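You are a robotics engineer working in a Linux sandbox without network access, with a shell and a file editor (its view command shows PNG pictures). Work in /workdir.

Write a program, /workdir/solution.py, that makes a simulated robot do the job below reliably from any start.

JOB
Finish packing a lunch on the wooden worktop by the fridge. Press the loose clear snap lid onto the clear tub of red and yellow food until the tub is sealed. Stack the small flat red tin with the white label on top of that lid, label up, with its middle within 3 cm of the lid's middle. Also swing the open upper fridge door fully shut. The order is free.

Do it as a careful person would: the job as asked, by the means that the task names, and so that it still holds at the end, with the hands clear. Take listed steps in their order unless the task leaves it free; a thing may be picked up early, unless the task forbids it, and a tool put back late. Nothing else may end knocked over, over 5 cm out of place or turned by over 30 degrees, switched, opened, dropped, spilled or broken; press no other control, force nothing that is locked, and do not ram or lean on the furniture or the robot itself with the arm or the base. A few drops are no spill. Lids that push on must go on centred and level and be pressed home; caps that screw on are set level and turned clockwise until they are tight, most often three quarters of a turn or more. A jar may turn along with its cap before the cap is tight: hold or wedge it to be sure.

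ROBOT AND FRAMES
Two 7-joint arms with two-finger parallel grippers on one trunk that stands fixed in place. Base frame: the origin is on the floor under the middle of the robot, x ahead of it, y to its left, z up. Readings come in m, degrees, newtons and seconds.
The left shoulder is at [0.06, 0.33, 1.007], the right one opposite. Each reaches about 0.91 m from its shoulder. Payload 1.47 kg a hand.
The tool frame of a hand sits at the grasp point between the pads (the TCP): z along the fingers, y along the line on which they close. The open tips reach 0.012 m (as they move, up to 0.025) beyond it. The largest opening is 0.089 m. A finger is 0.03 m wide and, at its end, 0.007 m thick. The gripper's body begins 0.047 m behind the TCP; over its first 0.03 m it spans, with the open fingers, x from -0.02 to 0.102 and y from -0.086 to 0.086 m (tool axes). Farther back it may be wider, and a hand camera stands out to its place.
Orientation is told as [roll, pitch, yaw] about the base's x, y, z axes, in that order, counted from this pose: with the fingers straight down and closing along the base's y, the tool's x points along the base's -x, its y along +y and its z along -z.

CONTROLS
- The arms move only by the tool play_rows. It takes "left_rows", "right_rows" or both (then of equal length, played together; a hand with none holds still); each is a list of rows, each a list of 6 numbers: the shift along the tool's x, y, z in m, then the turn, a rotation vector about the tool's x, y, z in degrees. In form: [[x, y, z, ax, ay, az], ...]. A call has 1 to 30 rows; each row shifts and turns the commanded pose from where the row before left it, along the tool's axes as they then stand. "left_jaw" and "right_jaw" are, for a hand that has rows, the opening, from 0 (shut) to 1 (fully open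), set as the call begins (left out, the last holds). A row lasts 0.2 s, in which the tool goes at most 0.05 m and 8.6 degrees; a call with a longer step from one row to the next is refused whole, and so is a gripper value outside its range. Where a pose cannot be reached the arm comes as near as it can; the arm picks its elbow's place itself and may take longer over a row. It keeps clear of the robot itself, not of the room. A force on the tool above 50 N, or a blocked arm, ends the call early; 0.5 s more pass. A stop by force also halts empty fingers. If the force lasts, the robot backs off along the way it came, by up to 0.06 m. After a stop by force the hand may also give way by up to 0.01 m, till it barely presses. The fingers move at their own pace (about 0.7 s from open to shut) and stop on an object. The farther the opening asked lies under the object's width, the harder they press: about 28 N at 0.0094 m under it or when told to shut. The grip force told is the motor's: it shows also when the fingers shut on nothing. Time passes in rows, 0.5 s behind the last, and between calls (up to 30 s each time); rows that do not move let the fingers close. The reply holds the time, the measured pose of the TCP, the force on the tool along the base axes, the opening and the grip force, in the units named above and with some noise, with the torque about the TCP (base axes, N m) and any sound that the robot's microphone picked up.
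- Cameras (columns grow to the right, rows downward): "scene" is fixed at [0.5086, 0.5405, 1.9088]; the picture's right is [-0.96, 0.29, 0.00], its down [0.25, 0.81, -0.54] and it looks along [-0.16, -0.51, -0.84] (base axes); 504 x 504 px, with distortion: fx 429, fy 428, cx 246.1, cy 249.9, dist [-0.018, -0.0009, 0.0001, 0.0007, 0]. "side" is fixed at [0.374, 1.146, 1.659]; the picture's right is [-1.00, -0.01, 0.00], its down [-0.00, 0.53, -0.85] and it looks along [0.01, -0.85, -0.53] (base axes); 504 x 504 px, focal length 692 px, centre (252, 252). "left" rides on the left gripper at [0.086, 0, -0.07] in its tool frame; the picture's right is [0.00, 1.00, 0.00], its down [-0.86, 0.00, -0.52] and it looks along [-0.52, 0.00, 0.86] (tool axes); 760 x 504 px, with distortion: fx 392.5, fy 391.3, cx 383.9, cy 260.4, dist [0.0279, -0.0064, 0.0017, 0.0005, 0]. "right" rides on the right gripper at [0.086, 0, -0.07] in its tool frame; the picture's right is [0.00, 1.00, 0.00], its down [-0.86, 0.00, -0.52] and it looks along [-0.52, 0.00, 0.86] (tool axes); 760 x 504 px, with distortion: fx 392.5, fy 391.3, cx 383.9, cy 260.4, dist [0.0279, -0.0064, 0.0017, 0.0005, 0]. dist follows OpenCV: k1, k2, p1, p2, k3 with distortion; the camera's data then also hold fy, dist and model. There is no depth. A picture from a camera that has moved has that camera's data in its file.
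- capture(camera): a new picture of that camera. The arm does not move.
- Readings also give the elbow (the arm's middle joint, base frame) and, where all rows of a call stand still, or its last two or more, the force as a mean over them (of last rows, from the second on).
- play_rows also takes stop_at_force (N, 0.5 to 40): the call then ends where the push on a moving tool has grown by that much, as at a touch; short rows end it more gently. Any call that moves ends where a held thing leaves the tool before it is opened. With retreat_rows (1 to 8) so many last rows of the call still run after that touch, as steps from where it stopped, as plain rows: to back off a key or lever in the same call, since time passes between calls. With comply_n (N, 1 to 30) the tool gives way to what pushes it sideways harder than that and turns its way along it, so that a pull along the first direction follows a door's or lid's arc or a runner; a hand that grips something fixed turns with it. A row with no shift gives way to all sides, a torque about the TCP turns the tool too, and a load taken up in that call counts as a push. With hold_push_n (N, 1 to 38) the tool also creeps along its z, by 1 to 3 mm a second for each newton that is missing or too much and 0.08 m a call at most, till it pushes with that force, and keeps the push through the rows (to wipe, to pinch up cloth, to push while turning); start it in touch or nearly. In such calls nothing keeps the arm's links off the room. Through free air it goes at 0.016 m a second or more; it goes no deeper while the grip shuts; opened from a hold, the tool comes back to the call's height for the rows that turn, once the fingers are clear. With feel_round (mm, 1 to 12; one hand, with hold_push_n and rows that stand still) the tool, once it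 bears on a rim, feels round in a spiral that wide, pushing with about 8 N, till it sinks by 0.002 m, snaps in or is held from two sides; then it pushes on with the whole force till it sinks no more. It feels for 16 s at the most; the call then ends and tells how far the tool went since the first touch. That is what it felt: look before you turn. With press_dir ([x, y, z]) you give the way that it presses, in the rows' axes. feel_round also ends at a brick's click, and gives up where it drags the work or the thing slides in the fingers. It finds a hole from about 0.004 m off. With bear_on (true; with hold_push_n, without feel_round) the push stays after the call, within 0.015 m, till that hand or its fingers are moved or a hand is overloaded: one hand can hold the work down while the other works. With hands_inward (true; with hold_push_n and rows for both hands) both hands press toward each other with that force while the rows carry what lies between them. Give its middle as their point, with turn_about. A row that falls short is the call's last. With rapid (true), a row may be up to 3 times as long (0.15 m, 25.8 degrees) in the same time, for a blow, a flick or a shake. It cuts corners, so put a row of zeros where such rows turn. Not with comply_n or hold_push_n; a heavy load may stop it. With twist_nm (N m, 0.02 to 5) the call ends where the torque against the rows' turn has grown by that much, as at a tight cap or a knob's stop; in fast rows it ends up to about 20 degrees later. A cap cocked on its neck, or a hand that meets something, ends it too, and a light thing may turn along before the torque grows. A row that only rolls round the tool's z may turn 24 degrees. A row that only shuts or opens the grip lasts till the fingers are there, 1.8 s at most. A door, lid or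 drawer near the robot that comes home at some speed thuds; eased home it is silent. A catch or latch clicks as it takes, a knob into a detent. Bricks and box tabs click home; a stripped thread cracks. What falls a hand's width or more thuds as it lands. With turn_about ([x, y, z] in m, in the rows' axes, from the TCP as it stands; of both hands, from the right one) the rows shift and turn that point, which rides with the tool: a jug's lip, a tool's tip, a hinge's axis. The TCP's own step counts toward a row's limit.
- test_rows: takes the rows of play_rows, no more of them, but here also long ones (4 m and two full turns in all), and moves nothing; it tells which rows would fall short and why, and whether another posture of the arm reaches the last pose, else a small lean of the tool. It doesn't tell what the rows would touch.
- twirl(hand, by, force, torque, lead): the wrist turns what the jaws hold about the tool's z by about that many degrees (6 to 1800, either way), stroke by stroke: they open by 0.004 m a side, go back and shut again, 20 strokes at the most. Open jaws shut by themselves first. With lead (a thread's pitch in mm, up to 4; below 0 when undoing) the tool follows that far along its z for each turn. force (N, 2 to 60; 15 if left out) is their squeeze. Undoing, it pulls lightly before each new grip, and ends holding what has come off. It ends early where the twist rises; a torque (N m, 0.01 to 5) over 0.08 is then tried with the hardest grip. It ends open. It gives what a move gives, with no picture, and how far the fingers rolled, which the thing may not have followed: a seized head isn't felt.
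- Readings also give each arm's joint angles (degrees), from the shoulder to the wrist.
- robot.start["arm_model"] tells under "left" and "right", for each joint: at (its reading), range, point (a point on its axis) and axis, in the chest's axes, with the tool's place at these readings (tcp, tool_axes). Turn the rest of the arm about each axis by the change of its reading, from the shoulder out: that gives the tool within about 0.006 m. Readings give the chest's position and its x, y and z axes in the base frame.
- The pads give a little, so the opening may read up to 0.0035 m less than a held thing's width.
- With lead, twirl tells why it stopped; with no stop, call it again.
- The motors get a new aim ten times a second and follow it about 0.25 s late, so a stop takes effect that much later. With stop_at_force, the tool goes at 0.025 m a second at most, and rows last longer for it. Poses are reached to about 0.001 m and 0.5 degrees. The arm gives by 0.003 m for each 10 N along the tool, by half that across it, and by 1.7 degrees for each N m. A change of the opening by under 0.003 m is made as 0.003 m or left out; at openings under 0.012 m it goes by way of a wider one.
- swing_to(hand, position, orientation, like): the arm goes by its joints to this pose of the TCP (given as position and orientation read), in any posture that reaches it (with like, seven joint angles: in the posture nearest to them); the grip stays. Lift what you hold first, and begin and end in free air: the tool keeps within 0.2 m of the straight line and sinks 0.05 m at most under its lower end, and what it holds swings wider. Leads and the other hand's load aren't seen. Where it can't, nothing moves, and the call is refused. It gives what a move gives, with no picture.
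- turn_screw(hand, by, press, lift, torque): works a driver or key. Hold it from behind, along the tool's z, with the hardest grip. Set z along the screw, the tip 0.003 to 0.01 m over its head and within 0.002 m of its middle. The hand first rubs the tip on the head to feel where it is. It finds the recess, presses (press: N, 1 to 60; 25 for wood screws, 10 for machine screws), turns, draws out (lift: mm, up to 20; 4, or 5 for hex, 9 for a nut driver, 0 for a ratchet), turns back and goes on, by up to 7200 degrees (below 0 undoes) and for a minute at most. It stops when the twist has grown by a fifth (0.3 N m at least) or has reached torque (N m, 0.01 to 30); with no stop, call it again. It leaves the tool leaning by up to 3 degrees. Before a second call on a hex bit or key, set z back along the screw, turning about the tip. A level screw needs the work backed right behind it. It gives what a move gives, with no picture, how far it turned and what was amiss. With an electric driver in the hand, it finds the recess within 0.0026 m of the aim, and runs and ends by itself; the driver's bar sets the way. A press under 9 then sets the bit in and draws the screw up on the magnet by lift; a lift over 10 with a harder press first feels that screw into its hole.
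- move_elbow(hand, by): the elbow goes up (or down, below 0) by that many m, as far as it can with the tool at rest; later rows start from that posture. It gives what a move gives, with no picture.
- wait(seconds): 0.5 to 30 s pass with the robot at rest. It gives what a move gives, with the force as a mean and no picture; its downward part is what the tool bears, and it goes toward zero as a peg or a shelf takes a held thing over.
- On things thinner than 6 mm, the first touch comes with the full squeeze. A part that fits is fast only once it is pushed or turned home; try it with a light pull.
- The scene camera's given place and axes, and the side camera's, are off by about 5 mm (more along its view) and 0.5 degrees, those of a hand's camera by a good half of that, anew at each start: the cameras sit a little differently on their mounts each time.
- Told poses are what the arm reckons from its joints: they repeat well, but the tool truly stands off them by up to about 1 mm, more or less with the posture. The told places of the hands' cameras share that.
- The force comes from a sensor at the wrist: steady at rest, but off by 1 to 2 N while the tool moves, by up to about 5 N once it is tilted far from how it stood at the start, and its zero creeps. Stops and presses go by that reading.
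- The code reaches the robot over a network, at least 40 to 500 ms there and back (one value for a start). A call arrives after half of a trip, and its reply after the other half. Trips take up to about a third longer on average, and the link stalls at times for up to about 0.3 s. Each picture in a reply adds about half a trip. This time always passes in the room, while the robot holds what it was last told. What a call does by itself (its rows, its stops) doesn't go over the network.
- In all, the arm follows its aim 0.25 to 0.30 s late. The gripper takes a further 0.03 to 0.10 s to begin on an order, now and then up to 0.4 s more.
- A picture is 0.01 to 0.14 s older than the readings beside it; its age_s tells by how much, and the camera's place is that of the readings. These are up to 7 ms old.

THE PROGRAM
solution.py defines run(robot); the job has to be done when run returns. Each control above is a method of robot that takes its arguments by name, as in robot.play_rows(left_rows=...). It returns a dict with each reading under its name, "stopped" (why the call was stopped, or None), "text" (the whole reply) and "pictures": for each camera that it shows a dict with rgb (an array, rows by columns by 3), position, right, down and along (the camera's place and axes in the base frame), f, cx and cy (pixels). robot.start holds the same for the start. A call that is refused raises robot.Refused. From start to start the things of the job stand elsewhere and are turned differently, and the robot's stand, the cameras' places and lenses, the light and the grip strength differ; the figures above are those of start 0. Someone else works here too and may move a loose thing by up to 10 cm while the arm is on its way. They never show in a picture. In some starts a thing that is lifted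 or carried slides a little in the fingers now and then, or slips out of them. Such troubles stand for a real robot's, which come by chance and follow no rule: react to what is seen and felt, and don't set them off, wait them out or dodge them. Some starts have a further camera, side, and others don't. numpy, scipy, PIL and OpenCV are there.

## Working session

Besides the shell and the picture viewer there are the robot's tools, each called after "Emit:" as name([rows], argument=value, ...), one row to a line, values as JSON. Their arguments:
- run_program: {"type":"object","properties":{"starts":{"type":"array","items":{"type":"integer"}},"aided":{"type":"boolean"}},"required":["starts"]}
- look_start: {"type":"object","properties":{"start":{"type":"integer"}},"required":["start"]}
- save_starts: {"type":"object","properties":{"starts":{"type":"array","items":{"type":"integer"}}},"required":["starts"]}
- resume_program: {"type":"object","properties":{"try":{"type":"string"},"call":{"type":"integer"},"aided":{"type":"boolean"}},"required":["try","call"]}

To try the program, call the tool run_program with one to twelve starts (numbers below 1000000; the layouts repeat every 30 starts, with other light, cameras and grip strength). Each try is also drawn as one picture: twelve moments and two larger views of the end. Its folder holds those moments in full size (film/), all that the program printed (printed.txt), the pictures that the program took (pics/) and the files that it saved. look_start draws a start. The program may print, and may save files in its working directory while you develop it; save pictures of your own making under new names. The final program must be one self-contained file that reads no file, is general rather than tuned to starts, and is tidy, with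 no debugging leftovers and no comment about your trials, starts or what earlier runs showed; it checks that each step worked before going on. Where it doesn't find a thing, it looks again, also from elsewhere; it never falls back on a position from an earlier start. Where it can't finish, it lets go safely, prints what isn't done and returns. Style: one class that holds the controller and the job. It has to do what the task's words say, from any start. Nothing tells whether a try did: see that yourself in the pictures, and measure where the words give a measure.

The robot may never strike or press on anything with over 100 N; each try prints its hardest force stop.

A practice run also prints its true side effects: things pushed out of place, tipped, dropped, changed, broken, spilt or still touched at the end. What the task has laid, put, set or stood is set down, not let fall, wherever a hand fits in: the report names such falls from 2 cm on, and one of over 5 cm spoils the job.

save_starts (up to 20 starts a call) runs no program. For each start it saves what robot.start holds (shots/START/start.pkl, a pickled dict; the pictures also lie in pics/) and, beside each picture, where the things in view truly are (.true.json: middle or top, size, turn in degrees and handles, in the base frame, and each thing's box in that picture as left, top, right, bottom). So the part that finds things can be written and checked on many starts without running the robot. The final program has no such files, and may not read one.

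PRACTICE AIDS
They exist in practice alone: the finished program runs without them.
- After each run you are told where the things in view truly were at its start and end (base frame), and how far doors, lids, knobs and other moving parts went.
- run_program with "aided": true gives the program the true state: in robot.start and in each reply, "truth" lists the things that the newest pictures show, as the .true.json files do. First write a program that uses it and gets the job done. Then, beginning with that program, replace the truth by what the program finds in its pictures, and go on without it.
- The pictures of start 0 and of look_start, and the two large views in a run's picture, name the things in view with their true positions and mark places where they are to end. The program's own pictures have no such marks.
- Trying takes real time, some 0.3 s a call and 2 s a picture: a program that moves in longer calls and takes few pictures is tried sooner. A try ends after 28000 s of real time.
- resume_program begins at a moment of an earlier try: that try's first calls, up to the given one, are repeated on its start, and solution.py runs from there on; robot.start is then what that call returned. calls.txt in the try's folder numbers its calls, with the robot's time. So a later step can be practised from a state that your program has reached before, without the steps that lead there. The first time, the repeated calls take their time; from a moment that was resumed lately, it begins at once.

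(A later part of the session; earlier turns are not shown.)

```bash
cd /workdir; cat src/c_cam.py src/d_see.py src/e_look.py
```

```text
    # ------------------------------------------------------------- cameras

    def camera_pose(self, picture, mount=None):
        """Where a picture was taken from, with the camera's mount corrected."""
        pose = shift(*picture["position"])
        pose[:3, :3] = np.array([picture["right"], picture["down"], picture["along"]]).T
        return stepped(pose, self.mount[picture["camera"]] if mount is None else mount)

    @staticmethod
    def lens(picture):
        matrix = np.array([[picture["f"], 0, picture["cx"]],
                           [0, picture.get("fy", picture["f"]), picture["cy"]], [0, 0, 1.0]])
        return matrix, np.array(picture.get("dist", [0] * 5), float)

    def project(self, picture, points):
        """The pixels (column, row) of points; far outside for those out of view."""
        local = apply(np.linalg.inv(self.camera_pose(picture)), points)
        x, y = np.moveaxis(local[..., :2] / np.maximum(local[..., 2:], 1e-3), -1, 0)
        matrix, (k1, k2, p1, p2, k3) = self.lens(picture)
        square = np.minimum(x * x + y * y, 3.0)
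        radial = 1 + square * (k1 + square * (k2 + square * k3))
        bent = np.stack([x * radial + 2 * p1 * x * y + p2 * (square + 2 * x * x),
                         y * radial + 2 * p2 * x * y + p1 * (square + 2 * y * y)], -1)
        pixels = bent * np.diag(matrix)[:2] + matrix[:2, 2]
        pixels[local[..., 2] < 0.01] = -1e4
        return np.clip(pixels, -1e4, 1e4)

    def sample(self, picture, layer, points):
        """A layer's values where points appear; NaN where they are hidden."""
        where = np.moveaxis(self.project(picture, points), -1, 0)[::-1]
        values = map_coordinates(layer, where, order=1)
        return np.where(map_coordinates(picture["clear"], where, order=0) > 0, values, np.nan)

    def prepare(self, camera, picture):
        """Adds to a picture where the robot hides the view, and its log colours."""
        picture = dict(picture, camera=camera)
        clear = np.zeros(picture["rgb"].shape[:2], np.uint8)
        clear[3:-3, 3:-3] = 1
        inverse = np.linalg.inv(self.camera_pose(picture))
        for hand in HANDS:
            body = self.body_now(hand)
            if hand == camera:
                body = np.r_[body[:np.sum(self.arms[hand]["link"] <= 4)], body[-FINGER_SPHERES:]]
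            if self.state[hand + "_grasp_force"] > 10 and self.state[hand + "_opening"] > 0.02:
                body = np.r_[body, [[*apply(self.pose(hand), [0, 0, 0.006]), 0.04]]]     # what it holds
            for (column, row), depth, radius in zip(self.project(picture, body[:, :3]),
                                                    apply(inverse, body[:, :3])[:, 2], body[:, 3]):
                if depth > 0.03:
                    cv2.circle(clear, (int(column), int(row)), int(picture["f"] * radius / depth) + 3, 0, -1)
        picture["clear"] = clear
        picture["log"] = np.log(cv2.GaussianBlur(picture["rgb"].astype(np.float32), (0, 0), 0.7) + 10)
        return picture

    def capture(self, camera):
        return self.prepare(camera, self.robot.capture(camera=camera)["pictures"][camera])

    def glance(self, *hands):
        """Pictures from the scene camera and from these hands, as they stand."""
        return [self.capture(camera) for camera in ("scene", *hands)]

    @staticmethod
    def viewpoint(spot, side, distance, slant):
        """The tool pose whose camera stands on one side of a spot and looks at it.

        `slant` is the angle of the line of sight from the vertical; the spot
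        appears above the picture's middle, clear of the fingers.
        """
        pose = tool_pose([0, 0, 0, *((slant - 24) * heading(side)), side])
        sight = np.r_[np.sin(np.radians(slant)) * heading(side), np.cos(np.radians(slant))]
        return shift(*(spot + distance * sight - pose[:3, :3] @ CAMERA_MOUNT)) @ pose

    # -------------------------------------------------------------- seeing

    @staticmethod
    def layer(picture, mix):
        if mix not in picture:
            picture[mix] = picture["log"] @ np.array(mix, np.float32)
        return picture[mix]

    def over_worktop(self, points):
        return (np.abs(apply(np.linalg.inv(self.worktop), points)[..., :2]) < OUTLINE["worktop"][:2]).all(-1)

    def sight_lines(self, picture, points, radius):
        """Spheres along the line of sight to each point, from the worktop up to the tallest thing's top."""
        eye = self.camera_pose(picture)[:3, 3]
        rays, levels = points - eye, WORKTOP_HEIGHT + np.linspace(0, SIZE["caddy"][2], 16)
        return np.insert(eye + rays[:, None] * ((levels - eye[2]) / rays[:, 2:])[..., None], 3, radius, axis=2)

    def beside_wood(self, picture):
        """A picture's log colours, counted from those of the bare worktop."""
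        if "wood" not in picture:
            spots = apply(self.worktop, np.mgrid[-0.19:0.19:39j, -0.3:0.3:61j, 0:0:1j].reshape(3, -1).T)
            sights = self.sight_lines(picture, spots, 0.015)
            spots = spots[self.room_gap(sights, self.obstacles(without=("worktop",)), 0) > 0]
            colours = np.stack([self.sample(picture, picture["log"][..., k], spots) for k in range(3)], 1)
            colours = colours[np.nan_to_num(colours[:, 0], nan=np.inf) < np.log(255)]
            picture["wood"] = np.median(colours if len(colours) > 20 else picture["log"].reshape(-1, 3), axis=0)
        return picture["log"] - picture["wood"]

    def marker(self, name, picture):
        """The pixels whose colour tells a thing from the others, and the share it has of them."""
        if name == "worktop":
            colour = picture["log"] - np.median(picture["log"], axis=(0, 1))
            return (colour @ WARM > -0.2) & (colour[..., 0] > -0.3), 0.5
        colour = self.beside_wood(picture)
        light, warm, red = colour.mean(2), colour @ WARM, -(colour @ GREEN)
        if name == "tin":
            paper = cv2.morphologyEx(light, cv2.MORPH_CLOSE, np.ones((9, 9), np.uint8))
            return (paper - light > 0.3) & (paper > -0.6) & (warm < -0.15) & (np.abs(red) < 0.3), 0.06
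        return {"lid": ((warm < -0.08) & (light > -0.8) & (red > -0.4), 0.7),
                "tub": ((red > 0.45) & (colour[..., 0] > -0.8), 0.15),
                "roll": (red < -0.5, 0.7),
                "caddy": ((warm > 0.25) & (red < 0.3), 0.7)}[name]

    @staticmethod
    def grid(name, reach, cell):
        """Points at an outline's level that hold it wherever it is within reach."""
        count = int((np.hypot(*OUTLINE[name][:2]) + reach) / cell) + 6
        span = np.arange(-count, count + 1) * cell
        return np.stack(np.meshgrid(span, span, [OUTLINE[name][3]]), -1)[:, :, 0]

    def top_view(self, pictures, layers, grid):
        """The mean of the pictures' layers on a grid; zero where none of them shows it."""
        values = np.array([self.sample(picture, layer.astype(np.float32), grid)
                           for picture, layer in zip(pictures, layers)])
        return np.nansum(values, 0) / np.maximum(np.isfinite(values).sum(0), 1)

    def slopes(self, pictures, mix, grid):
        """Which way a mix of colours rises on a grid (faint slopes count little), and what is in view."""
        total = np.zeros(grid.shape, np.float32)
        for picture in pictures:
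            values = self.sample(picture, self.layer(picture, mix), grid)
            slope = np.stack(np.gradient(cv2.GaussianBlur(values, (3, 3), 0)), -1)
            seen = np.isfinite(slope).all(-1, keepdims=True)
            slope = np.where(seen, slope, 0)
            size = np.linalg.norm(slope, axis=-1, keepdims=True)
            total += np.dstack([slope * size / (size ** 2 + 0.02 ** 2), seen])
        return total / np.maximum(total[..., 2:], 1)

    def food_shift(self, pictures):
        """The least shift of the tub that accounts for the bright food that pictures show beside the lid."""
        cell, tub = 0.005, self.things["tub"]
        grid = self.grid("tub", 0.1, cell).reshape(-1, 3) + tub[:3, 3]
        sights = []
        for picture in pictures:
            colour = self.beside_wood(picture)
            red, yellow = colour @ (1, -1, 0), colour @ (0, 1, -1)
            food = ((red - 0.3 * yellow > 0.32) | (yellow - np.abs(red) > 0.23)) & (colour[..., 0] > -0.8)
            spots = grid[map_coordinates(food, self.project(picture, grid).T[::-1], order=0)]
            sights.append(self.sight_lines(picture, spots, 0.006))
        sights = np.concatenate(sights)
        sights = sights[(self.room_gap(sights, self.obstacles(only="worktop"), 0) < 0)
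                        & (self.room_gap(sights, self.obstacles(without=("worktop", "lid", "tub")), 0) > 0.005)]
        length, width, _, level, _ = OUTLINE["tub"]
        spans = (-length, length), (-width, width), (0, level)
        shifts = np.mgrid[-0.1:0.1:21j, -0.1:0.1:21j].reshape(2, -1).T
        stray = [np.sum(self.room_gap(sights, [block(shift(*offset) @ tub, spans)], 0) > 0) for offset in shifts]
        return shifts[np.argmin(np.multiply(stray, cell ** 2) + 0.0075 * np.linalg.norm(shifts, axis=1))]

    @staticmethod
    def best_match(name, slopes, plane, grid, weight):
        """Slides an outline over a map of colour slopes in a plane: its best pose and score.

        The map's third layer tells what was in view; a missing edge counts against it there.
        """
        length, width, corner, level, _ = OUTLINE[name]
        cell = grid[0, 1, 0] - grid[0, 0, 0]
        inset = 0.0012 * (name == "tin")    # its rim may show as a mere line, whose outer side must not count
        rim = int(np.hypot(length, width) / cell) + 5
        near = np.stack(np.meshgrid(*[np.arange(-rim, rim + 1) * cell] * 2), -1)
        weight, places = weight[rim:-rim, rim:-rim], grid[rim:-rim, rim:-rim] - level * UP
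        bearings = np.angle(apply(plane, places) @ [1, 1j, 0], deg=True)
        best = (None, -1.0)
        for yaw in np.arange(0, 180, np.degrees(1.5 / rim)):
            out = np.abs(near @ turn("z", yaw)[:2, :2]) - [length - corner, width - corner] + inset
            distance = np.linalg.norm(np.maximum(out, 0), axis=-1) + np.minimum(out.max(-1), 0) - corner
            template = np.stack(np.gradient(np.tanh(-distance / cell)), -1)
            size = np.linalg.norm(template, axis=-1)
            template = np.dstack([template, -0.25 * size]) / (0.75 * size.sum())
            scores = cv2.matchTemplate(slopes, template.astype(np.float32), cv2.TM_CCORR)
            if name == "worktop":           # the robot stands at one of its long sides
                scores *= np.abs(wrap(bearings - yaw, 180)) < 45
            _, score, _, (column, row) = cv2.minMaxLoc(scores * weight)
            if score > best[1]:
                best = (plane @ flat(*places[row, column], yaw), score)
        return best

    def search(self, name, pictures, middle, reach, trust=0.0, tilt=np.eye(4)):
        """The pose near `middle` at which a thing fits best, and how well (up to 1).

        `trust` is how much an outline counts where the thing's own colours are not seen in it.
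        """
        cell, mix, _ = SEARCH[name]
        plane, grid = shift(*middle) @ tilt, self.grid(name, reach, cell)
        points = apply(plane, grid)
        marks, shares = zip(*[self.marker(name, picture) for picture in pictures])
        across = int(OUTLINE[name][1] / cell) * 2 - 1
        weight = np.clip(cv2.blur(self.top_view(pictures, marks, points), (across, across)) / shares[0], trust, 1)
        if name != "worktop":
            weight *= self.over_worktop(points)
        return self.best_match(name, self.slopes(pictures, mix, points), plane, grid, weight)

    def edges(self, name, pose, picture, reach):
        """Rays to where an outline's straight sides appear, with their normals and places on it."""
        length, width, corner, level, mix = OUTLINE[name]
        along = np.linspace(-1, 1, 25)
        points = np.concatenate([np.c_[0 * along + side * length, along * (width - corner)] for side in (-1, 1)]
                                + [np.c_[along * (length - corner), 0 * along + side * width] for side in (-1, 1)])
        normals = np.repeat([[-1.0, 0, 0], [1, 0, 0], [0, -1, 0], [0, 1, 0]], len(along), 0)
        points = np.c_[points, np.full(len(points), level)]
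        eye = apply(np.linalg.inv(pose), self.camera_pose(picture)[:3, 3]) - points
        offsets = np.arange(-reach, reach, 0.0004)
        lines = apply(pose, points[:, None] + offsets[:, None] * normals[:, None])
        fall = -np.gradient(self.sample(picture, self.layer(picture, mix), lines), axis=1)
        usable = np.isfinite(fall).all(1) & (eye[:, 2] > 0.03)
        if name in ("tub", "worktop"):  # not where the wall or the side is seen, too
            usable &= (eye * normals).sum(1) < 0.05 * eye[:, 2]
        fall = np.nan_to_num(fall)
        peak = fall.argmax(1)
        weight = np.maximum(fall - 0.5 * fall.max(1, keepdims=True), 0)
        weight *= np.abs(np.arange(len(offsets)) - peak[:, None]) <= 5
        usable &= (fall.max(1) > 0.008) & (peak > 1) & (peak < len(offsets) - 2)
        found = points + (weight @ offsets / np.maximum(weight.sum(1), 1e-9))[:, None] * normals
        rays = apply(np.linalg.inv(self.camera_pose(picture)) @ pose, found[usable])
        return rays, normals[usable], points[usable]

    def refine(self, poses, pictures, calibrate=None):
        """Fits the outlines of several things to the pictures, and one camera's mount with them.

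        Returns their poses and, for each, the share of its outline that was confirmed.
        """
        names, poses = list(poses), dict(poses)
        for reach in (0.012, 0.006, 0.0035):
            found = [(k, picture, *self.edges(name, poses[name], picture, reach))
                     for k, name in enumerate(names) for picture in pictures]

            def misfits(values):
                moves = values[6:].reshape(-1, 4)
                inverse = [np.linalg.inv(poses[name] @ flat(x, y, 0, yaw))
                           for name, (x, y, yaw, _) in zip(names, moves)]
                eyes = {id(picture): self.camera_pose(picture, values[:6] if picture["camera"] == calibrate else None)
                        for picture in pictures}
                gaps = []
                for k, picture, rays, normals, points in found:
                    eye = inverse[k] @ eyes[id(picture)]
                    sight = rays @ eye[:3, :3].T
                    hits = eye[:3, 3] + sight * ((points[:, 2] - eye[2, 3]) / sight[:, 2])[:, None]
                    gaps.append(((hits - points) * normals).sum(1) - moves[k, 3])
                return gaps

            def residuals(values):
                gaps = np.concatenate(misfits(values)) / (reach / 7)
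                prior = np.r_[[0.003] * 3, [0.35] * 3, [0.02, 0.02, 10, 0.0003] * len(names)]
                return np.r_[0.4 * np.sign(gaps) * np.sqrt(np.log1p(gaps ** 2)), values / prior]

            first = np.r_[self.mount.get(calibrate, np.zeros(6)), np.zeros(4 * len(names))]
            values = least_squares(residuals, first, x_scale="jac", max_nfev=15).x
            gaps = misfits(values)
            for name, (x, y, yaw, _) in zip(names, values[6:].reshape(-1, 4)):
                poses[name] = poses[name] @ flat(x, y, 0, yaw)
            if calibrate:
                self.mount[calibrate] = values[:6]
        confirmed = {name: set() for name in names}
        for (k, _, _, _, points), gap in zip(found, gaps):
            confirmed[names[k]] |= {tuple(point[:2]) for point in points[np.abs(gap) < 0.0012]}
        return poses, {name: len(points) / 100 for name, points in confirmed.items()}

    # ------------------------------------------------------------- looking

    def look(self, spot, side, distance, slant):
        """A picture of a spot from the left hand, as a list: empty if no view near that one is reached.

        `side` is counted from the worktop's x axis.
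        """
        self.set_jaw("left", 0)
        side += yaw_of(self.worktop)
        views = [self.viewpoint(spot, side + aside, distance + back, slant + steeper)
                 for back in (0, 0.05) for steeper in (0, -12, 12) for aside in (0, 25, -25, 50, -50)]
        return [self.capture("left")] if self.travel("left", *views) else []

    def see_worktop(self, pictures, middle, reach):
        """Keeps the worktop's pose, with its x axis away from the robot, if pictures show it; tells whether they do."""
        pose, score = self.search("worktop", pictures, middle, reach)
        if score > LEAST_SCORE["worktop"]:
            self.worktop = pose if pose[:2, 0] @ pose[:2, 3] > 0 else pose @ turn("z", 180)
        return score > LEAST_SCORE["worktop"]

    def find_worktop(self):
        """Finds the worktop roughly, turning the left hand's camera if need be."""
        pictures = []
        for _ in range(3):
            pictures += self.glance("left")
            if self.see_worktop(pictures, [0.5, 0.1, WORKTOP_HEIGHT], 0.4):
                return
            self.move({"left": [shift(-0.05, 0, 0.02) @ self.pose("left") @ turn("z", -35)]})
        raise Setback("the worktop was not found")

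    def covered(self):
        """Whether the lid lies on the tub."""
        lid = self.things.get("lid")
        return lid is not None and is_level(lid) and is_high(lid)

    def top_of(self, name):
        return apply(self.things[name], [0, 0, SIZE[name][2]])

    def note(self, **poses):
        """Keeps where things are; a covered tub goes with its lid."""
        self.things.update(poses)
        if self.covered():
            self.things["tub"] = shift(z=WORKTOP_HEIGHT - self.things["lid"][2, 3]) @ self.things["lid"]

    def find_leaning_lid(self, pictures):
        """The best pose and score for the lid with one edge on the worktop and the other on something.

        Among so many poses one fits a level lid well, too; so the score is marked down.
        """
        rough, _ = self.search("lid", pictures, self.worktop[:3, 3] + SEAT_HEIGHT / 2 * UP, 0.36, trust=0.3)
        pose, score = best_of(self.search("lid", pictures, [*rough[:2, 3], WORKTOP_HEIGHT + 0.075 * heading(tilt)[1]],
                                          0.04, trust=0.6, tilt=turn("z", side) @ turn("y", tilt))
                              for tilt in (12, 24, 36) for side in range(0, 360, 45))
        return pose, 0.8 * score

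    def find_things(self, pictures):
        """Finds the things in pictures of the whole worktop, side by side or stacked; tells whether it found all."""
        middle = self.worktop[:3, 3]
        found = {name: self.search(name, pictures, middle, 0.36) for name in ("lid", "tub", "roll", "caddy")}
        if self.lid_handled:
            on_tub = self.search("lid", pictures, middle + SEAT_HEIGHT * UP, 0.36, trust=0.6)
            found["lid"] = best_of([found["lid"], on_tub, self.find_leaning_lid(pictures)])
            if found["lid"] is on_tub:
                found["tub"] = on_tub
        found = {name: pose for name, (pose, score) in found.items() if score > LEAST_SCORE[name]}
        self.note(**found)
        sharp = {name: pose for name, pose in found.items() if name == "lid" or name == "tub" and not self.covered()}
        poses, _ = self.refine(dict(sharp, worktop=self.worktop), pictures, "left")
        self.worktop = poses.pop("worktop")
        self.note(**poses)
        self.align_scene(poses, pictures)
        places = [(middle, 0.36)]
        if "lid" in self.things:
            places.append((self.top_of("lid"), 0.07))
        tin, score = best_of(self.search("tin", pictures, *place) for place in places)
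        if score > LEAST_SCORE["tin"]:
            self.note(tin=tin)
        return len(found) == 4 and score > LEAST_SCORE["tin"]

    def align_scene(self, poses, pictures):
        """Corrects the scene camera's mount, so that it shows things where the hand's pictures do."""
        scene = self.capture("scene")
        seen, score = self.search("worktop", [scene], self.worktop[:3, 3], 0.04)
        if score > LEAST_SCORE["worktop"]:
            eye = shift(*(self.worktop - seen)[:3, 3]) @ self.camera_pose(scene)
            self.mount["scene"] = step_between(self.camera_pose(scene, np.zeros(6)), eye)
            self.refine(dict(poses, worktop=self.worktop), pictures + [scene], "scene")

    def survey(self):
        """Looks over the whole worktop, and again from elsewhere if a thing is missing."""
        if self.door_angle is not None:
            self.park("right")
        seen = False
        for views in SURVEY_VIEWS:
            pictures = [picture for x, y, side, slant in views
                        for picture in self.look(apply(self.worktop, [x, y, 0]), side, 0.40, slant)]
            if pictures and self.see_worktop(pictures, self.worktop[:3, 3], 0.15):
                seen, self.surveyed = True, self.find_things(pictures)
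                if self.surveyed:
                    return
        if not seen:
            self.worktop = None
            raise Setback("the worktop is not where it seemed to be")

    def measure(self, *names):
        """Measures things exactly, each from close by and from two sides."""
        for sides in ((0, 240), (0, 240), (120, 300)):
            close_ups = {}
            for name in names:
                if name not in self.things:
                    raise Setback(f"the {name} was not found")
                spot = self.things[name][:3, 3] + OUTLINE[name][3] * UP
                pictures = [picture for side in sides for picture in self.look(spot, side, 0.22, 6)]
                close_ups[name] = pictures or self.glance()
                sides = sides[::-1]
            seen = {name: self.find_again(name, close_ups[name]) for name in names}
            if any(pose is None for pose in seen.values()):
                break
            if all(seen[name] is self.things[name] for name in names):
                seen, confirmed = self.refine(seen, sum(close_ups.values(), []), "left")
                if min(confirmed.values()) > 0.5:
                    return self.note(**seen)
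            self.note(**seen)
        raise Setback(f"the {' or the '.join(names)} could not be measured")

    def find_again(self, name, pictures, within=0.012):
        """A thing's pose as pictures show it: the noted one itself if they agree with it, None if they show none."""
        was = self.things[name]
        pose, score = self.search(name, pictures, was[:3, 3], 0.12, trust=0.3 if name == "tin" else 0.6)
        if (score > 0.1 and np.linalg.norm(pose[:2, 3] - was[:2, 3]) < within
                and abs(wrap(yaw_of(pose) - yaw_of(was), 180)) < 8):
            return was
        return pose if score > LEAST_SCORE[name] else None

    def expect(self, name, pictures, within=0.012):
        """Makes sure, just before a thing is touched, that it has not been moved."""
        if self.find_again(name, pictures, within) is not self.things[name] and self.doubt(name):
            raise Setback(f"the {name} is no longer where it was")

    def doubt(self, name):
        """Whether to heed a sign that a thing has gone: not if it was measured again right there after the last."""
        was, self.doubted[name] = self.doubted.get(name), self.things[name]
        return was is None or np.linalg.norm(was[:2, 3] - self.things[name][:2, 3]) > 0.006

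    # ------------------------------------------------------------ the door

    def see_door(self, views):
        """The angle at which the door's pale lower edge stands out from the dark floor; None if it is at most ajar."""
        angles = np.arange(AJAR, 80, 0.5)
        points = [[(DOOR_WIDTH - back, -0.035, DOOR_BOTTOM + height) for back in np.linspace(0.02, 0.14, 10)]
                  for height in (0.033, 0.011, -0.011, -0.033)]
        points = np.array([apply(self.door_frame(angle), points) for angle in angles])
        spot = apply(self.door_frame(25), [DOOR_WIDTH, 0, DOOR_BOTTOM + 0.06])
        for picture in (picture for view in views for picture in self.look(spot, *view)):
            light = self.sample(picture, picture["log"].mean(2), points)
            contrast = np.nan_to_num(light[:, :2].min(1) - light[:, 2:].max(1))
            contrast = np.clip(contrast, -0.5, 0.8).mean(1)
            if contrast.max() > 0.15:
                return float(angles[contrast > 0.8 * contrast.max()].mean())
        return None

    def door_path(self, angles):
        """The right hand's poses with its fingertips on the door's outer face at these angles."""
        ways = list(itertools.product((48, 58, 38), (175, 160, 190), (0, 180)))
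        holds = [tool_pose([0, 0, 0, *(lean * heading(side)), side + camera]) @ shift(z=-tip_reach(0) - 0.006)
                 for lean, side, camera in ways]
        level = turn("z", yaw_of(self.worktop))
        spots = [shift(*apply(self.door_frame(angle), [0.535, DOOR_FACE, 0.24])) @ level for angle in angles]
        paths = np.array(spots)[None] @ np.array(holds)[:, None]
        postures, able = self.postures("right", paths)
        for path, body in zip(paths[able], self.body("right", postures, 0)[able, :, :-FINGER_SPHERES]):
            if min(self.room_gap(spheres, [block(self.door_frame(angle), spans) for spans in DOOR])
                   for spheres, angle in zip(body, angles)) > 0.005:
                return list(path)
        raise Setback("the door's outer face is out of reach")

    def shut_door(self):
        self.door_angle = self.see_door(DOOR_VIEWS) or AJAR
        path = self.door_path(np.r_[np.linspace(self.door_angle + 5, 5, 10), -1.5])
        self.set_jaw("right", 0)
        if not self.travel("right", path[0]):
            raise Setback("no way leads round the door")
        self.heard = ""
        self.move({"right": path[1:-1]}, stride=0.015)
        for force in (10, 25, 40):
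            self.move({"right": path[-1:]}, stride=0.004, stop_at_force=force)
            if "click" in self.heard:
                break
        tip = apply(np.linalg.inv(self.door_frame(0)) @ self.pose("right"), [0, 0, tip_reach(0)])
        home = "click" in self.heard or tip[1] < DOOR_FACE + 0.012
        self.move({"right": [path[-2], path[-3]]}, stride=0.02)
        self.door_angle = 0.0
        self.park("right")
        if not home or self.see_door(DOOR_VIEWS[:1]):
            raise Setback("the door did not stay shut")
```

```bash
cd /workdir; cat src/f_lid.py
```

```text
    # ------------------------------------------------------------- the lid

    @staticmethod
    def beside_lid(hand, lean, camera):
        """A hand's pose with its fingertips on the middle of the lid's side, counted from there."""
        pose = tool_pose([0, 0, 0, *lean, camera])
        tips = apply(pose, fingertips(LID_JAWS[hand]))
        rise = 0.002 - tips[:, 2].min()
        low = tips[tips[:, 2] + rise < 0.008]
        outward = SIDE[hand] * low[:, 0]
        touch = low[outward < outward.min() + 0.0005].mean(0)
        return shift(-touch[0], -touch[1], rise) @ pose

    def rate_carry(self, start, end, half, ways=LID_WAYS):
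        """The best hold for taking the lid from one pose to another, and its merit.

        The poses' x axes point from the right hand to the left, `half` away.
        """
        first, last = raised(start), raised(end)
        carry = [first, start, start, first, *between(first, last, 8), end, end, last]
        apart = np.zeros(len(carry))
        apart[[0, 1, -2, -1]] = 0.007
        things = self.obstacles(without=("worktop", "lid", "tub"))
        tub = self.obstacles(only="tub")
        beside_tub = [not is_high(pose) for pose in carry]
        choices = {}
        for hand in HANDS:
            holds = np.array([self.beside_lid(hand, *way) for way in ways[hand]])
            sides = np.array([pose @ shift(SIDE[hand] * (half + gap)) for pose, gap in zip(carry, apart)])
            paths = sides[None] @ holds[:, None]
            postures, able = self.postures(hand, paths)
            if not able.any():
                return None, -np.inf
            body = self.body(hand, postures[able], LID_JAWS[hand])
            gap = np.min([self.room_gap(body, things), self.own_gap(hand, body) + 0.01,
                          np.where(beside_tub, self.room_gap(body, tub), 1),
                          self.room_gap(body[:, :, :-FINGER_SPHERES], self.obstacles(only="worktop"))], axis=0).min(1)
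            usable = list(itertools.compress(ways[hand], able))
            effort = np.abs([lean for lean, _ in usable]) @ ([8e-4, 0] if hand == "left" else [0.5e-4, 2e-4])
            choices[hand] = usable, holds[able], body, gap, effort
        (*_, body_l, gap_l, effort_l), (*_, body_r, gap_r, effort_r) = choices.values()
        gap = np.minimum(self.body_gap(body_l[:, None], body_r[None]).min(2) + 0.008, np.minimum.outer(gap_l, gap_r))
        merit = np.where(gap > 0, np.minimum(gap, 0.015) - np.add.outer(effort_l, effort_r), -np.inf)
        best = dict(zip(HANDS, np.unravel_index(merit.argmax(), merit.shape)))
        plan = dict(start=start, at=start, end=end, half=half, quarter=turn("z", 90 * (half < SIZE["lid"][0] / 2)),
                    ways={hand: [choices[hand][0][best[hand]]] for hand in HANDS},
                    holds={hand: choices[hand][1][best[hand]] for hand in HANDS})
        return plan, merit.max()

    def plan_carry(self, lid, end):
        """The best way to carry the lid between two poses, by its ends or by its sides."""
        best = None, -np.inf
        for quarter, flip in itertools.product(range(4), (0, 180)):
            first, last = lid @ turn("z", 90 * quarter), end @ turn("z", 90 * quarter + flip)
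            if all(abs(wrap(yaw_of(pose) - 70)) < 100 for pose in (first, last)):
                plan, merit = self.rate_carry(first, last, SIZE["lid"][quarter % 2] / 2)
                merit -= 2e-5 * abs(wrap(yaw_of(last) - yaw_of(first)))
                best = best_of([best, (plan, merit)])
        return best

    def crowding(self, name, pose):
        """How many spots of a thing, lying at a pose, would be off the worktop or close to another thing."""
        x, y, _ = np.array(SIZE[name]) / 2 - 0.005
        spots = apply(pose, np.mgrid[-x:x:7j, -y:y:5j, 0.005:0.005:1j].reshape(3, -1).T)
        gaps = self.room_gap(np.insert(spots, 3, 0.02, axis=1)[:, None], self.obstacles(without=("worktop", name)), 0)
        return np.sum(~self.over_worktop(spots) | (gaps < 0))

    def free_places(self):
        """Poses at which the lid would lie free on the worktop, from its noted one outward."""
        lid = self.things["lid"]
        places = [self.worktop @ flat(*numbers)
                  for numbers in self.random.uniform([-0.13, -0.2, 0, 0], [0.1, 0.24, 0, 180], (1000, 4))]
        places.sort(key=lambda place: np.linalg.norm(place[:2, 3] - lid[:2, 3]))
        return (place for place in places if not self.crowding("lid", place))

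    def plan_stopover(self):
        """The best carry to a free place nearby from which the tub is well within reach, and its merit."""
        lid, seat = self.things["lid"], self.things["tub"] @ shift(z=SEAT_HEIGHT)
        best = None, -np.inf
        for place in itertools.islice(self.free_places(), 60):
            plan, merit = self.plan_carry(lid, place)
            if merit > best[1]:
                best = best_of([best, (plan, min(merit, self.plan_carry(place, seat)[1]))])
            if best[1] > 0.007:
                break
        return best

    def place_to_set_down(self, plan):
        """Where the held lid is to go once the tub has been moved: back, to a free place or else after the tub."""
        if self.crowding("lid", self.things["lid"]):
            for place in itertools.chain(self.free_places(), [self.things["tub"] @ shift(z=SEAT_HEIGHT)]):
                end = place @ plan["quarter"]
                end = end @ turn("z", 180 * (end[:2, 0] @ plan["at"][:2, 0] < 0))
                if self.rate_carry(plan["at"], end, plan["half"], plan["ways"])[1] > -np.inf:
                    return end
        return plan["start"]

    def plan_slide(self, name, can_take):
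        """The shortest slide that brings a thing to a free pose from which it can be taken."""
        thing = self.things[name]
        for offset in itertools.starmap(shift, NEARBY[1:]):
            crowding = [self.crowding(name, pose) for pose in between(thing, offset @ thing, 5)]
            if not crowding[-1] and max(crowding) <= self.crowding(name, thing) and can_take(offset @ thing):
                return offset
        raise Setback(f"no way was found to get at the {name}")

    @staticmethod
    def lid_hands(plan, poses, apart=0.0):
        """Both hands' poses for the lid's poses."""
        return {hand: [pose @ shift(SIDE[hand] * (plan["half"] + apart)) @ plan["holds"][hand] for pose in poses]
                for hand in HANDS}

    def squeeze(self):
        """How hard the hands press toward each other."""
        line = self.pose("left")[:3, 3] - self.pose("right")[:3, 3]
        return (self.force("left") - self.force("right")) @ line / np.linalg.norm(line) / 2

    def move_lid(self, plan, goal, squeeze=SQUEEZE, stride=0.012):
        """Takes the held lid a short way, making up what the squeeze lacks and turning the fork to bear evenly."""
        poses = between(plan["at"], goal, 2)
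        due = {hand: pose for hand, (pose,) in self.lid_hands(plan, [plan["at"]]).items()}
        errors = {hand: (self.pose(hand) - due[hand])[:3, 3] @ plan["at"][:3, 0] for hand in HANDS}
        slack = errors["right"] - errors["left"]
        if abs(slack) > 0.006 or self.squeeze() - plan["idle"] < 1.5:
            raise Setback("the lid slipped out")
        roll = step_between(due["left"], self.pose("left"))[5] - TWIST_GIVE * self.state["left_wrist_torque"][2]
        paths = self.lid_hands(plan, poses, GIVE * (self.squeeze() - plan["idle"] - squeeze))
        paths["left"] = [pose @ turn("z", roll) for pose in paths["left"]]
        paths["right"] = [shift(*(slack * lid[:3, 0])) @ pose for lid, pose in zip(poses, paths["right"])]
        if self.move(paths, stride=stride, rest=2):
            raise Setback("the lid met something on its way")
        plan["at"] = goal

    def take_lid(self, plan):
        """Brings the fingertips down on both sides of the lid and squeezes it between them."""
        start = plan["start"]
        stopped = (self.feel_way(self.lid_hands(plan, [start @ shift(z=0.02)], 0.007))
                   or self.feel_way(self.lid_hands(plan, [start], 0.007)))
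        if stopped and is_high(start):      # the tub's rim stands out beside a lid that lies askew
            plan["holds"] = {hand: shift(z=0.0035 * (hand in stopped)) @ hold for hand, hold in plan["holds"].items()}
            stopped = self.feel_way(self.lid_hands(plan, [start], 0.007))
        if stopped:
            raise Setback("the fingers met something beside the lid")
        plan["idle"] = self.squeeze()
        self.move(self.lid_hands(plan, [start], 0.002), stride=0.003)
        still = [[0.0] * 6] * 10
        self.call("play_rows", left_rows=still, right_rows=still, hands_inward=True, hold_push_n=SQUEEZE)
        self.call("wait", seconds=0.5)
        # The fork's fingers tell where the lid now lies along the line of the squeeze.
        pushed = (np.linalg.inv(start) @ self.pose("left"))[0, 3] - plan["holds"]["left"][0, 3] - plan["half"]
        span = (np.linalg.inv(start) @ (self.pose("left") - self.pose("right")))[0, 3]
        span -= (plan["holds"]["left"] - plan["holds"]["right"])[0, 3]
        if self.squeeze() - plan["idle"] < SQUEEZE / 2 or abs(span - 2 * plan["half"]) > 0.007:
            raise Setback("the lid was not caught between the hands")
        plan["start"] = plan["at"] = start @ shift(pushed)
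        plan["holds"] = {hand: np.linalg.inv(plan["at"] @ shift(SIDE[hand] * plan["half"])) @ self.pose(hand)
                         for hand in HANDS}

    def bring_lid_over(self, plan, place):
        """Raises the held lid, carries it level and lowers it to just above a place.

        The squeeze is eased on the way down, so that the lid will not spring aside when it is let go.
        """
        lifted, over = raised(plan["at"]), raised(place)
        count = max(np.linalg.norm(over[:2, 3] - lifted[:2, 3]) / 0.04, abs(wrap(yaw_of(over) - yaw_of(lifted))) / 9)
        for pose in between(plan["at"], lifted, 2) + between(lifted, over, int(count) + 1):
            self.move_lid(plan, pose)
        for height, share in ((0.022, 0.7), (0.009, 0.5)):
            self.move_lid(plan, shift(z=height) @ place, share * SQUEEZE, stride=0.008)

    def release_lid(self, plan):
        """Takes any weight off the lid, parts the hands and raises them."""
        for _ in range(4):
            if max(self.force(hand)[2] for hand in HANDS) < 3:
                break
            self.move({hand: [shift(z=0.0015) @ self.pose(hand)] for hand in HANDS}, rest=2)
        line = np.r_[heading(yaw_of(plan["at"])), 0]
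        apart = 0.006 + GIVE * max(self.squeeze(), 0)
        self.move({hand: [shift(*(SIDE[hand] * apart * line)) @ self.pose(hand)] for hand in HANDS}, stride=0.003)
        self.move({hand: [shift(z=0.05) @ self.pose(hand)] for hand in HANDS}, stride=0.015)

    def track_tub(self, pictures):
        """Notes the tub's place from pictures that show it beside the lid or through it."""
        rough = shift(*self.food_shift(pictures)) @ self.things["tub"]
        self.things.update(self.refine(dict(tub=rough), pictures)[0])

    def tub_below(self, pictures):
        """Whether pictures show the tub right under the lid; if not, its place is noted."""
        if not self.food_shift(pictures).any() or not self.doubt("tub"):
            return True
        self.track_tub(pictures)
        return False

    def divert_lid(self, plan):
        """Brings the held lid over another place once the tub has been moved, and tells that place."""
        for following in range(3):
            if following:
                self.track_tub(self.glance(*HANDS))
            end = self.place_to_set_down(plan)
            self.bring_lid_over(plan, end)
            if not is_high(end):
                break
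        return end

    def carry_lid(self, plan):
        """Carries out a plan; if the tub has gone from under the lid, the lid is set down elsewhere."""
        self.park("right")
        for hand, (ready,) in self.lid_hands(plan, [raised(plan["start"])], 0.007).items():
            self.set_jaw(hand, LID_JAWS[hand])
            if not self.travel(hand, ready):
                raise Setback(f"the {hand} hand cannot get to the lid")
        self.expect("lid", self.glance(*HANDS))
        self.lid_handled = True
        try:
            self.take_lid(plan)
            end = plan["end"]
            self.bring_lid_over(plan, end)
            if is_high(end) and not self.tub_below(self.glance(*HANDS)):
                end = self.divert_lid(plan)
            self.move_lid(plan, shift(z=0.0005) @ end, SQUEEZE / 2, stride=0.002)
            self.note(lid=end @ plan["quarter"])
        finally:
            self.release_lid(plan)
        self.park("right")

    def point_at(self, spot, sides, leans=(0,)):
        """Holds the shut left fingertips 0.05 over a spot, in the first of these ways that the arm can.

        `sides` are those of the camera; `leans` are those of the wrist toward the shoulder.
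        """
        back = self.arms["left"]["point"][1, :2] - spot[:2]
        poses = [tool_pose([*(spot + 0.05 * UP), *(lean * back / np.linalg.norm(back)), side]) @ shift(z=-tip_reach(0))
                 for lean in leans for side in sides]
        self.set_jaw("left", 0)
        if not self.travel("left", *poses):
            raise Setback("the left hand cannot get to its work")

    def tip_height(self):
        return apply(self.pose("left"), [0, 0, tip_reach(0)])[2]

    def stand_back(self):
        """Raises the left hand from a thing that it has pushed, and looks where everything now is."""
        self.move({"left": [shift(z=0.08) @ self.pose("left")]}, stride=0.015)
        self.survey()

    def slide(self, name, can_take):
        """Drags a thing that the hands cannot get at to a free place, with the fingertips on its top."""
        offset, top = self.plan_slide(name, can_take), self.top_of(name)
        self.point_at(top, yaw_of(self.things[name]) + np.array([90, 270, 0, 180]), leans=(0, 8, 16, 24))
        if self.lower("left", 0, 0.06) and self.tip_height() < top[2] + 0.012:
            pose = self.pose("left")
            self.move({"left": [pose] * 6 + [offset @ pose]}, stride=0.003,
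                      hold_push_n=3, press_dir=(-pose[2, :3]).tolist())
        self.stand_back()

    def topple_lid(self):
        """Pushes a leaning lid off what bears it, by its high edge, the fingertips passing just over that thing."""
        lid = self.things["lid"]
        side = np.degrees(np.arctan2(lid[1, 2], lid[0, 2]))
        downhill = np.r_[heading(side), 0]
        reach = np.abs(downhill @ lid[:3, :2]) @ SIZE["lid"][:2] / 2 + 0.02
        way = np.linspace(lid[:3, 3] - reach * downhill, lid[:3, 3] + 0.01 * downhill, 10)
        way[:, 2] = WORKTOP_HEIGHT
        height = max(SIZE[name][2] if self.room_gap(np.insert(way, 3, 0.02, axis=1), self.obstacles(only=name), 0) < 0
                     else SIZE["lid"][2] for name in self.things)
        self.point_at(way[0] + (height + 0.003) * UP, (side + 90, side - 90))
        if not self.lower("left", 0, 0.05):
            self.move({"left": [shift(*(way[-1] - way[0])) @ self.pose("left")]}, stride=0.004, stop_at_force=6)
        self.stand_back()

    def felt_lid_level(self):
        """How high the lid's lower edge is, while the left fingertips lie on the lid."""
        return self.tip_height() - SIZE["lid"][2]

    def rub_lid(self):
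        """Slides the lid round under the fingertips, ever wider, until it has sunk into its seat."""
        middle = self.pose("left")
        radii = (0, 0.0025, 0.004, 0.0055, 0.007, 0.0085, 0.01)
        for inner, outer in zip(radii, radii[1:]):
            middle[2, 3] = self.pose("left")[2, 3]
            lap = [shift(*(radius * heading(30 * k))) @ middle
                   for k, radius in enumerate(np.linspace(inner, outer, 13))]
            self.move({"left": lap[1:]}, hold_push_n=3, rest=2)
            if self.felt_lid_level() < WORKTOP_HEIGHT + SEAT_HEIGHT + 0.0005:
                return

    def push_lid(self, idle):
        """Pushes ever harder till the lid snaps, giving way to sideways forces, then eases off the same way."""
        pushed = np.zeros(3)
        for _ in range(16):
            force = self.force("left") - idle
            if "snap" in self.heard or force[2] > PRESS - 1:
                break
            step = GIVE * np.r_[0.75 * force[:2], -1.1 * min(PRESS - force[2], 9)]
            pushed += step
            if self.move({"left": [shift(*step) @ self.pose("left")]}, rest=2):
                break
        self.move({"left": [shift(*-pushed) @ self.pose("left")]}, stride=0.004)

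    def aim_at_lid(self):
        """Holds the left fingertips over the lid's middle; tells whether the lid lies fair on the tub."""
        self.measure("lid")
        self.point_at(self.top_of("lid"), yaw_of(self.things["lid"]) + np.array([0, 180, 90, 270]))
        pictures = self.glance("left")
        self.expect("lid", pictures)
        return self.tub_below(pictures)

    def press_lid(self):
        """Seats the lid on the tub's rim and presses it home; tells whether it snapped on."""
        idle, self.heard = self.force("left"), ""
        touched = self.lower("left", 0.035, 0.025)
        if touched:
            self.rub_lid()
            self.things["lid"][2, 3] = self.felt_lid_level() + 0.0005
            self.push_lid(idle)
        self.move({"left": [shift(z=0.05) @ self.pose("left")]}, stride=0.01)
        if not touched:
            raise Setback("the lid was not under the finger")
        return "snap" in self.heard

    def plan_to_tub(self):
        """The next carry for the lid: onto the tub, or to a better place first; None if there is none."""
        self.measure("lid", "tub")
        plan, merit = self.plan_carry(self.things["lid"], self.things["tub"] @ shift(z=SEAT_HEIGHT))
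        if merit < 0:
            plan, merit = best_of([(plan, merit), self.plan_stopover()])
        return plan if merit > -np.inf else None

    def put_lid_on(self):
        for _ in range(6):
            if self.covered():
                return
            if "lid" in self.things and not is_level(self.things["lid"]):
                self.topple_lid()
            elif plan := self.plan_to_tub():
                self.carry_lid(plan)
            else:
                self.slide("lid", lambda lid: self.plan_carry(lid, lid)[1] > 0)
        if not self.covered():
            raise Setback("the lid did not get onto the tub")

    def seal_tub(self):
        """Lays the lid on and presses it home; a lid that lies askew is taken off for another try."""
        if self.covered():      # the tub has not been measured since, so any sign counts
            self.doubted.pop("tub", None)
        self.put_lid_on()
        if self.aim_at_lid():
            if self.press_lid():
                return
            self.measure("lid")
        plan, merit = self.plan_stopover()
        if merit > -np.inf:
            self.carry_lid(plan)
        raise Setback("the lid did not go on")
```

```bash
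cd /workdir; cat src/g_tin.py; ls src; cat build.sh
```

```text
    # ------------------------------------------------------------- the tin

    @staticmethod
    def astride_tin(quarter, lean):
        """A hand's pose with its fingers low on two sides of the tin, counted from the tin's foot."""
        width = SIZE["tin"][1 - quarter % 2]
        pose = turn("z", 90 * quarter) @ tool_pose([0, 0, 0, lean, 0, 0])
        pads = apply(pose, [0, 0, tip_reach(width) - 0.01])
        return shift(-pads[0], -pads[1], 0.004 - apply(pose, fingertips(width))[:, 2].min()) @ pose

    def rate_holds(self, hand, holds, carries, width, boxes, room):
        """How clear an arm keeps with each hold (rows) along each way of the tin (columns); -inf if it cannot."""
        postures, able = self.postures(hand, np.concatenate(np.array(carries)[None] @ np.array(holds)[:, None, None]))
        body = self.body(hand, postures, width + TIN_PLAY)
        beside = self.room_gap(body[:, :-1], boxes).min(1)
        gap = np.min([beside, self.own_gap(hand, body).min(1) + 0.01,
                      self.room_gap(body[:, :, :-FINGER_SPHERES], self.obstacles()).min(1)], axis=0)
        merit = np.where(able & (beside > room) & (gap > -0.004), np.minimum(gap, 0.012), -np.inf)
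        return merit.reshape(len(holds), -1)

    def plan_tin(self, tin, room=0.004):
        """The best hand and hold for taking the tin from a pose onto the lid; None if the fingers lack room."""
        boxes = self.obstacles(without=("worktop", "tin") + (("lid", "tub") if is_high(tin) else ()))
        leans, spins = (0, 12, -12, 24, -24, 36, -36), (0, 30, -30, 60, -60)
        carries = [[raised(tin), tin @ shift(z=0.02), tin, raised(tin)] + between(raised(tin), raised(end), 5) + [end]
                   for end in (flat(*self.top_of("lid"), yaw_of(tin) + spin) for spin in spins)]
        best = None, -np.inf
        for hand, quarter in itertools.product(HANDS, range(4)):
            width = SIZE["tin"][1 - quarter % 2]
            holds = [self.astride_tin(quarter, lean) for lean in leans]
            merit = self.rate_holds(hand, holds, carries, width, boxes, room)
            merit -= np.add.outer(1.5e-4 * np.abs(leans), 1e-5 * np.abs(spins))
            merit -= 0.002 * (quarter % 2) + 0.003 * (hand == "right")
            lean, spin = np.unravel_index(merit.argmax(), merit.shape)
            plan = dict(hand=hand, width=width, hold=holds[lean], yaw=yaw_of(tin) + spins[spin])
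            best = best_of([best, (plan, merit.max())])
        return best[0]

    def astride_tipped_tin(self, lean, camera):
        """A hand's pose on the tipped tin's ends, with the fingertips off the worktop before and after a roll."""
        length, depth, height = SIZE[self.tin]
        pose = shift(z=height / 2) @ tool_pose([0, 0, 0, 0, lean, camera]) @ shift(z=0.008 - tip_reach(length))
        lack = 0.004 - apply(pose, fingertips(length)).min(0) - [0, depth / 2, 0]
        return shift(0, *np.maximum(lack[1:], 0)) @ pose

    def plan_roll(self, tin, room=0.004):
        """A hand, hold and way for rolling the tipped tin well past its balance, its y side coming up; or None."""
        length, depth, height = SIZE[self.tin]
        boxes, spins = self.obstacles(without=("worktop", self.tin)), np.arange(-175, 176, 25)
        holds = [self.astride_tipped_tin(*way) for way in itertools.product(range(0, 61, 12), (90, 270))]
        spots = itertools.islice(filter(self.is_roomy, (shift(*offset) @ tin for offset in NEARBY)), 0, 20, 4)
        angles = [angle for angle in (90, 75, 60) if angle > np.degrees(np.arctan2(depth, height)) + 12]
        starts = [tin, tin @ turn("z", 180)] if self.tin == "upturned tin" else [tin]
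        for spot, angle, start in itertools.product(spots, angles, starts):
            rolls = [shift(z=height / 2) @ turn("x", part) @ shift(z=-height / 2) for part in np.linspace(0, angle, 7)]
            ends = [flat(*spot[:3, 3], yaw_of(start) + spin) for spin in spins]
            ways = [[raised(start), *between(raised(start), raised(end), 6)] @ np.array(rolls) for end in ends]
            down = shift(z=-CARRY_HEIGHT - apply(rolls[-1], [0, -depth / 2, 0])[2])
            carries = [[way[0], start, *way, down @ way[-1], way[-1]] for way in ways]
            for hand in HANDS:
                merit = self.rate_holds(hand, holds, carries, length, boxes, room) - 2e-5 * np.abs(spins)
                hold, spin = np.unravel_index(merit.argmax(), merit.shape)
                if merit.max() > -np.inf:
                    return dict(hand=hand, width=length, hold=holds[hold], start=start, way=ways[spin], angle=angle, merit=merit.max())
        return None

    def is_roomy(self, spot):
        """Whether the tin could lie at a spot in any way, well within the worktop and clear of the other things."""
        return not any(self.crowding(self.tin, spot @ turn("z", side) @ shift(0.02)) for side in range(0, 360, 60))

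    def get_at_tin(self):
        """A plan for taking the tin, which is first slid clear if it is hemmed in."""
        for _ in range(3):
            if plan := self.plan_tin(self.things["tin"]):
                return plan
            self.slide("tin", lambda tin: self.plan_tin(tin, room=0.012))
            self.measure("lid", "tin")
        raise Setback("the tin could not be slid clear")

    def holds_tin(self, plan):
        return abs(self.state[plan["hand"] + "_opening"] - plan["width"]) < 0.005

    def take_tin(self, plan):
        hand, tin = plan["hand"], self.things["tin"]
        self.park(HANDS[hand == "left"])
        self.set_jaw(hand, plan["width"] + TIN_PLAY)
        if not self.travel(hand, raised(tin) @ plan["hold"]):
            raise Setback(f"the {hand} hand cannot get to the tin")
        self.expect("tin", [self.capture(hand)], within=0.006)
        if any(self.feel_way({hand: [tin @ shift(z=height) @ plan["hold"]]}) for height in (0.035, 0)):
            raise Setback("the fingers met something beside the tin")
        self.move({hand: [self.pose(hand)]}, jaws={hand: plan["width"] - 0.012}, rest=5)
        if not self.holds_tin(plan):
            raise Setback("the tin was not caught")

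    def bring_tin_over(self, plan, place):
        """Raises the held tin and carries it level until it hangs over a place."""
        hand = plan["hand"]
        lifted = raised(self.pose(hand) @ np.linalg.inv(plan["hold"]))
        for poses in ([lifted], between(lifted, raised(place), 5)):
            stopped = self.move({hand: [pose @ plan["hold"] for pose in poses]}, stride=0.015)
            if stopped or not self.holds_tin(plan):
                raise Setback("the tin slipped out")

    def carry_tin(self, plan):
        """Takes the held tin over the lid's middle, following the lid if it is moved; or back, if the lid is lost."""
        for _ in range(3):
            place = flat(*self.top_of("lid"), plan["yaw"])
            self.bring_tin_over(plan, place)
            lid = self.find_again("lid", self.glance(plan["hand"]), within=0.016)
            if lid is self.things["lid"] or lid is None and not self.doubt("lid"):
                return place
            if lid is None:
                break
            self.note(lid=lid)
        self.bring_tin_over(plan, self.things["tin"])
        raise Setback("the tub is no longer where it was")

    def release_tin(self, plan):
        """Sets the tin down, if it is still held, opens the hand and raises it."""
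        hand = plan["hand"]
        if self.holds_tin(plan):
            self.lower(hand, 0, (self.pose(hand) @ np.linalg.inv(plan["hold"]))[2, 3] - WORKTOP_HEIGHT + 0.003)
        self.set_jaw(hand, plan["width"] + TIN_PLAY)
        self.move({hand: [shift(z=0.06) @ self.pose(hand)]}, stride=0.012)

    def tin_stacked(self):
        lid, tin = self.things["lid"], self.things["tin"]
        return tin[2, 3] > lid[2, 3] and np.linalg.norm(tin[:2, 3] - lid[:2, 3]) < 0.02

    def stack_tin(self):
        if not self.covered():
            raise Setback("the sealed tub was not found")
        self.measure("lid", "tin")
        if not self.tin_stacked():
            plan = self.get_at_tin()
            try:
                self.take_tin(plan)
                self.note(tin=self.carry_tin(plan))
            finally:
                self.release_tin(plan)
            self.park("right")
        self.measure("tin", "lid")
        if not self.tin_stacked():
            raise Setback("the tin is not in the lid's middle")

    # ------------------------------------------------------------- the job

    def attempt(self, task, step, tries):
        """Runs a step until it works, looking everything over again after each setback."""
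        for left in reversed(range(tries)):
            try:
                if self.worktop is None:
                    self.find_worktop()
                if not self.surveyed:
                    self.survey()
                step()
                return True
            except (Setback, self.robot.Refused) as trouble:
                self.surveyed = False
                print(f"{'Setback' if left else 'NOT DONE'} ({task}): {trouble}")
        return False

    def run(self):
        self.attempt("shut the fridge door", self.shut_door, 3)
        if self.attempt("seal the tub", self.seal_tub, 7):
            self.attempt("stack the tin", self.stack_tin, 7)
        else:
            print("NOT DONE (stack the tin): the tub is not sealed")
        self.attempt("take the hands clear", lambda: self.park(*HANDS), 2)


def run(robot):
    LunchPacker(robot).run()
a_head.py
b_arm.py
c_cam.py
d_see.py
e_look.py
f_lid.py
g_tin.py
#!/bin/sh
cd /workdir; (cat src/*.py | sed '/^def run(robot):/,$d'; cat dev/spy.py dev/${1:-w5}.py) > solution.py; python -m py_compile solution.py
```

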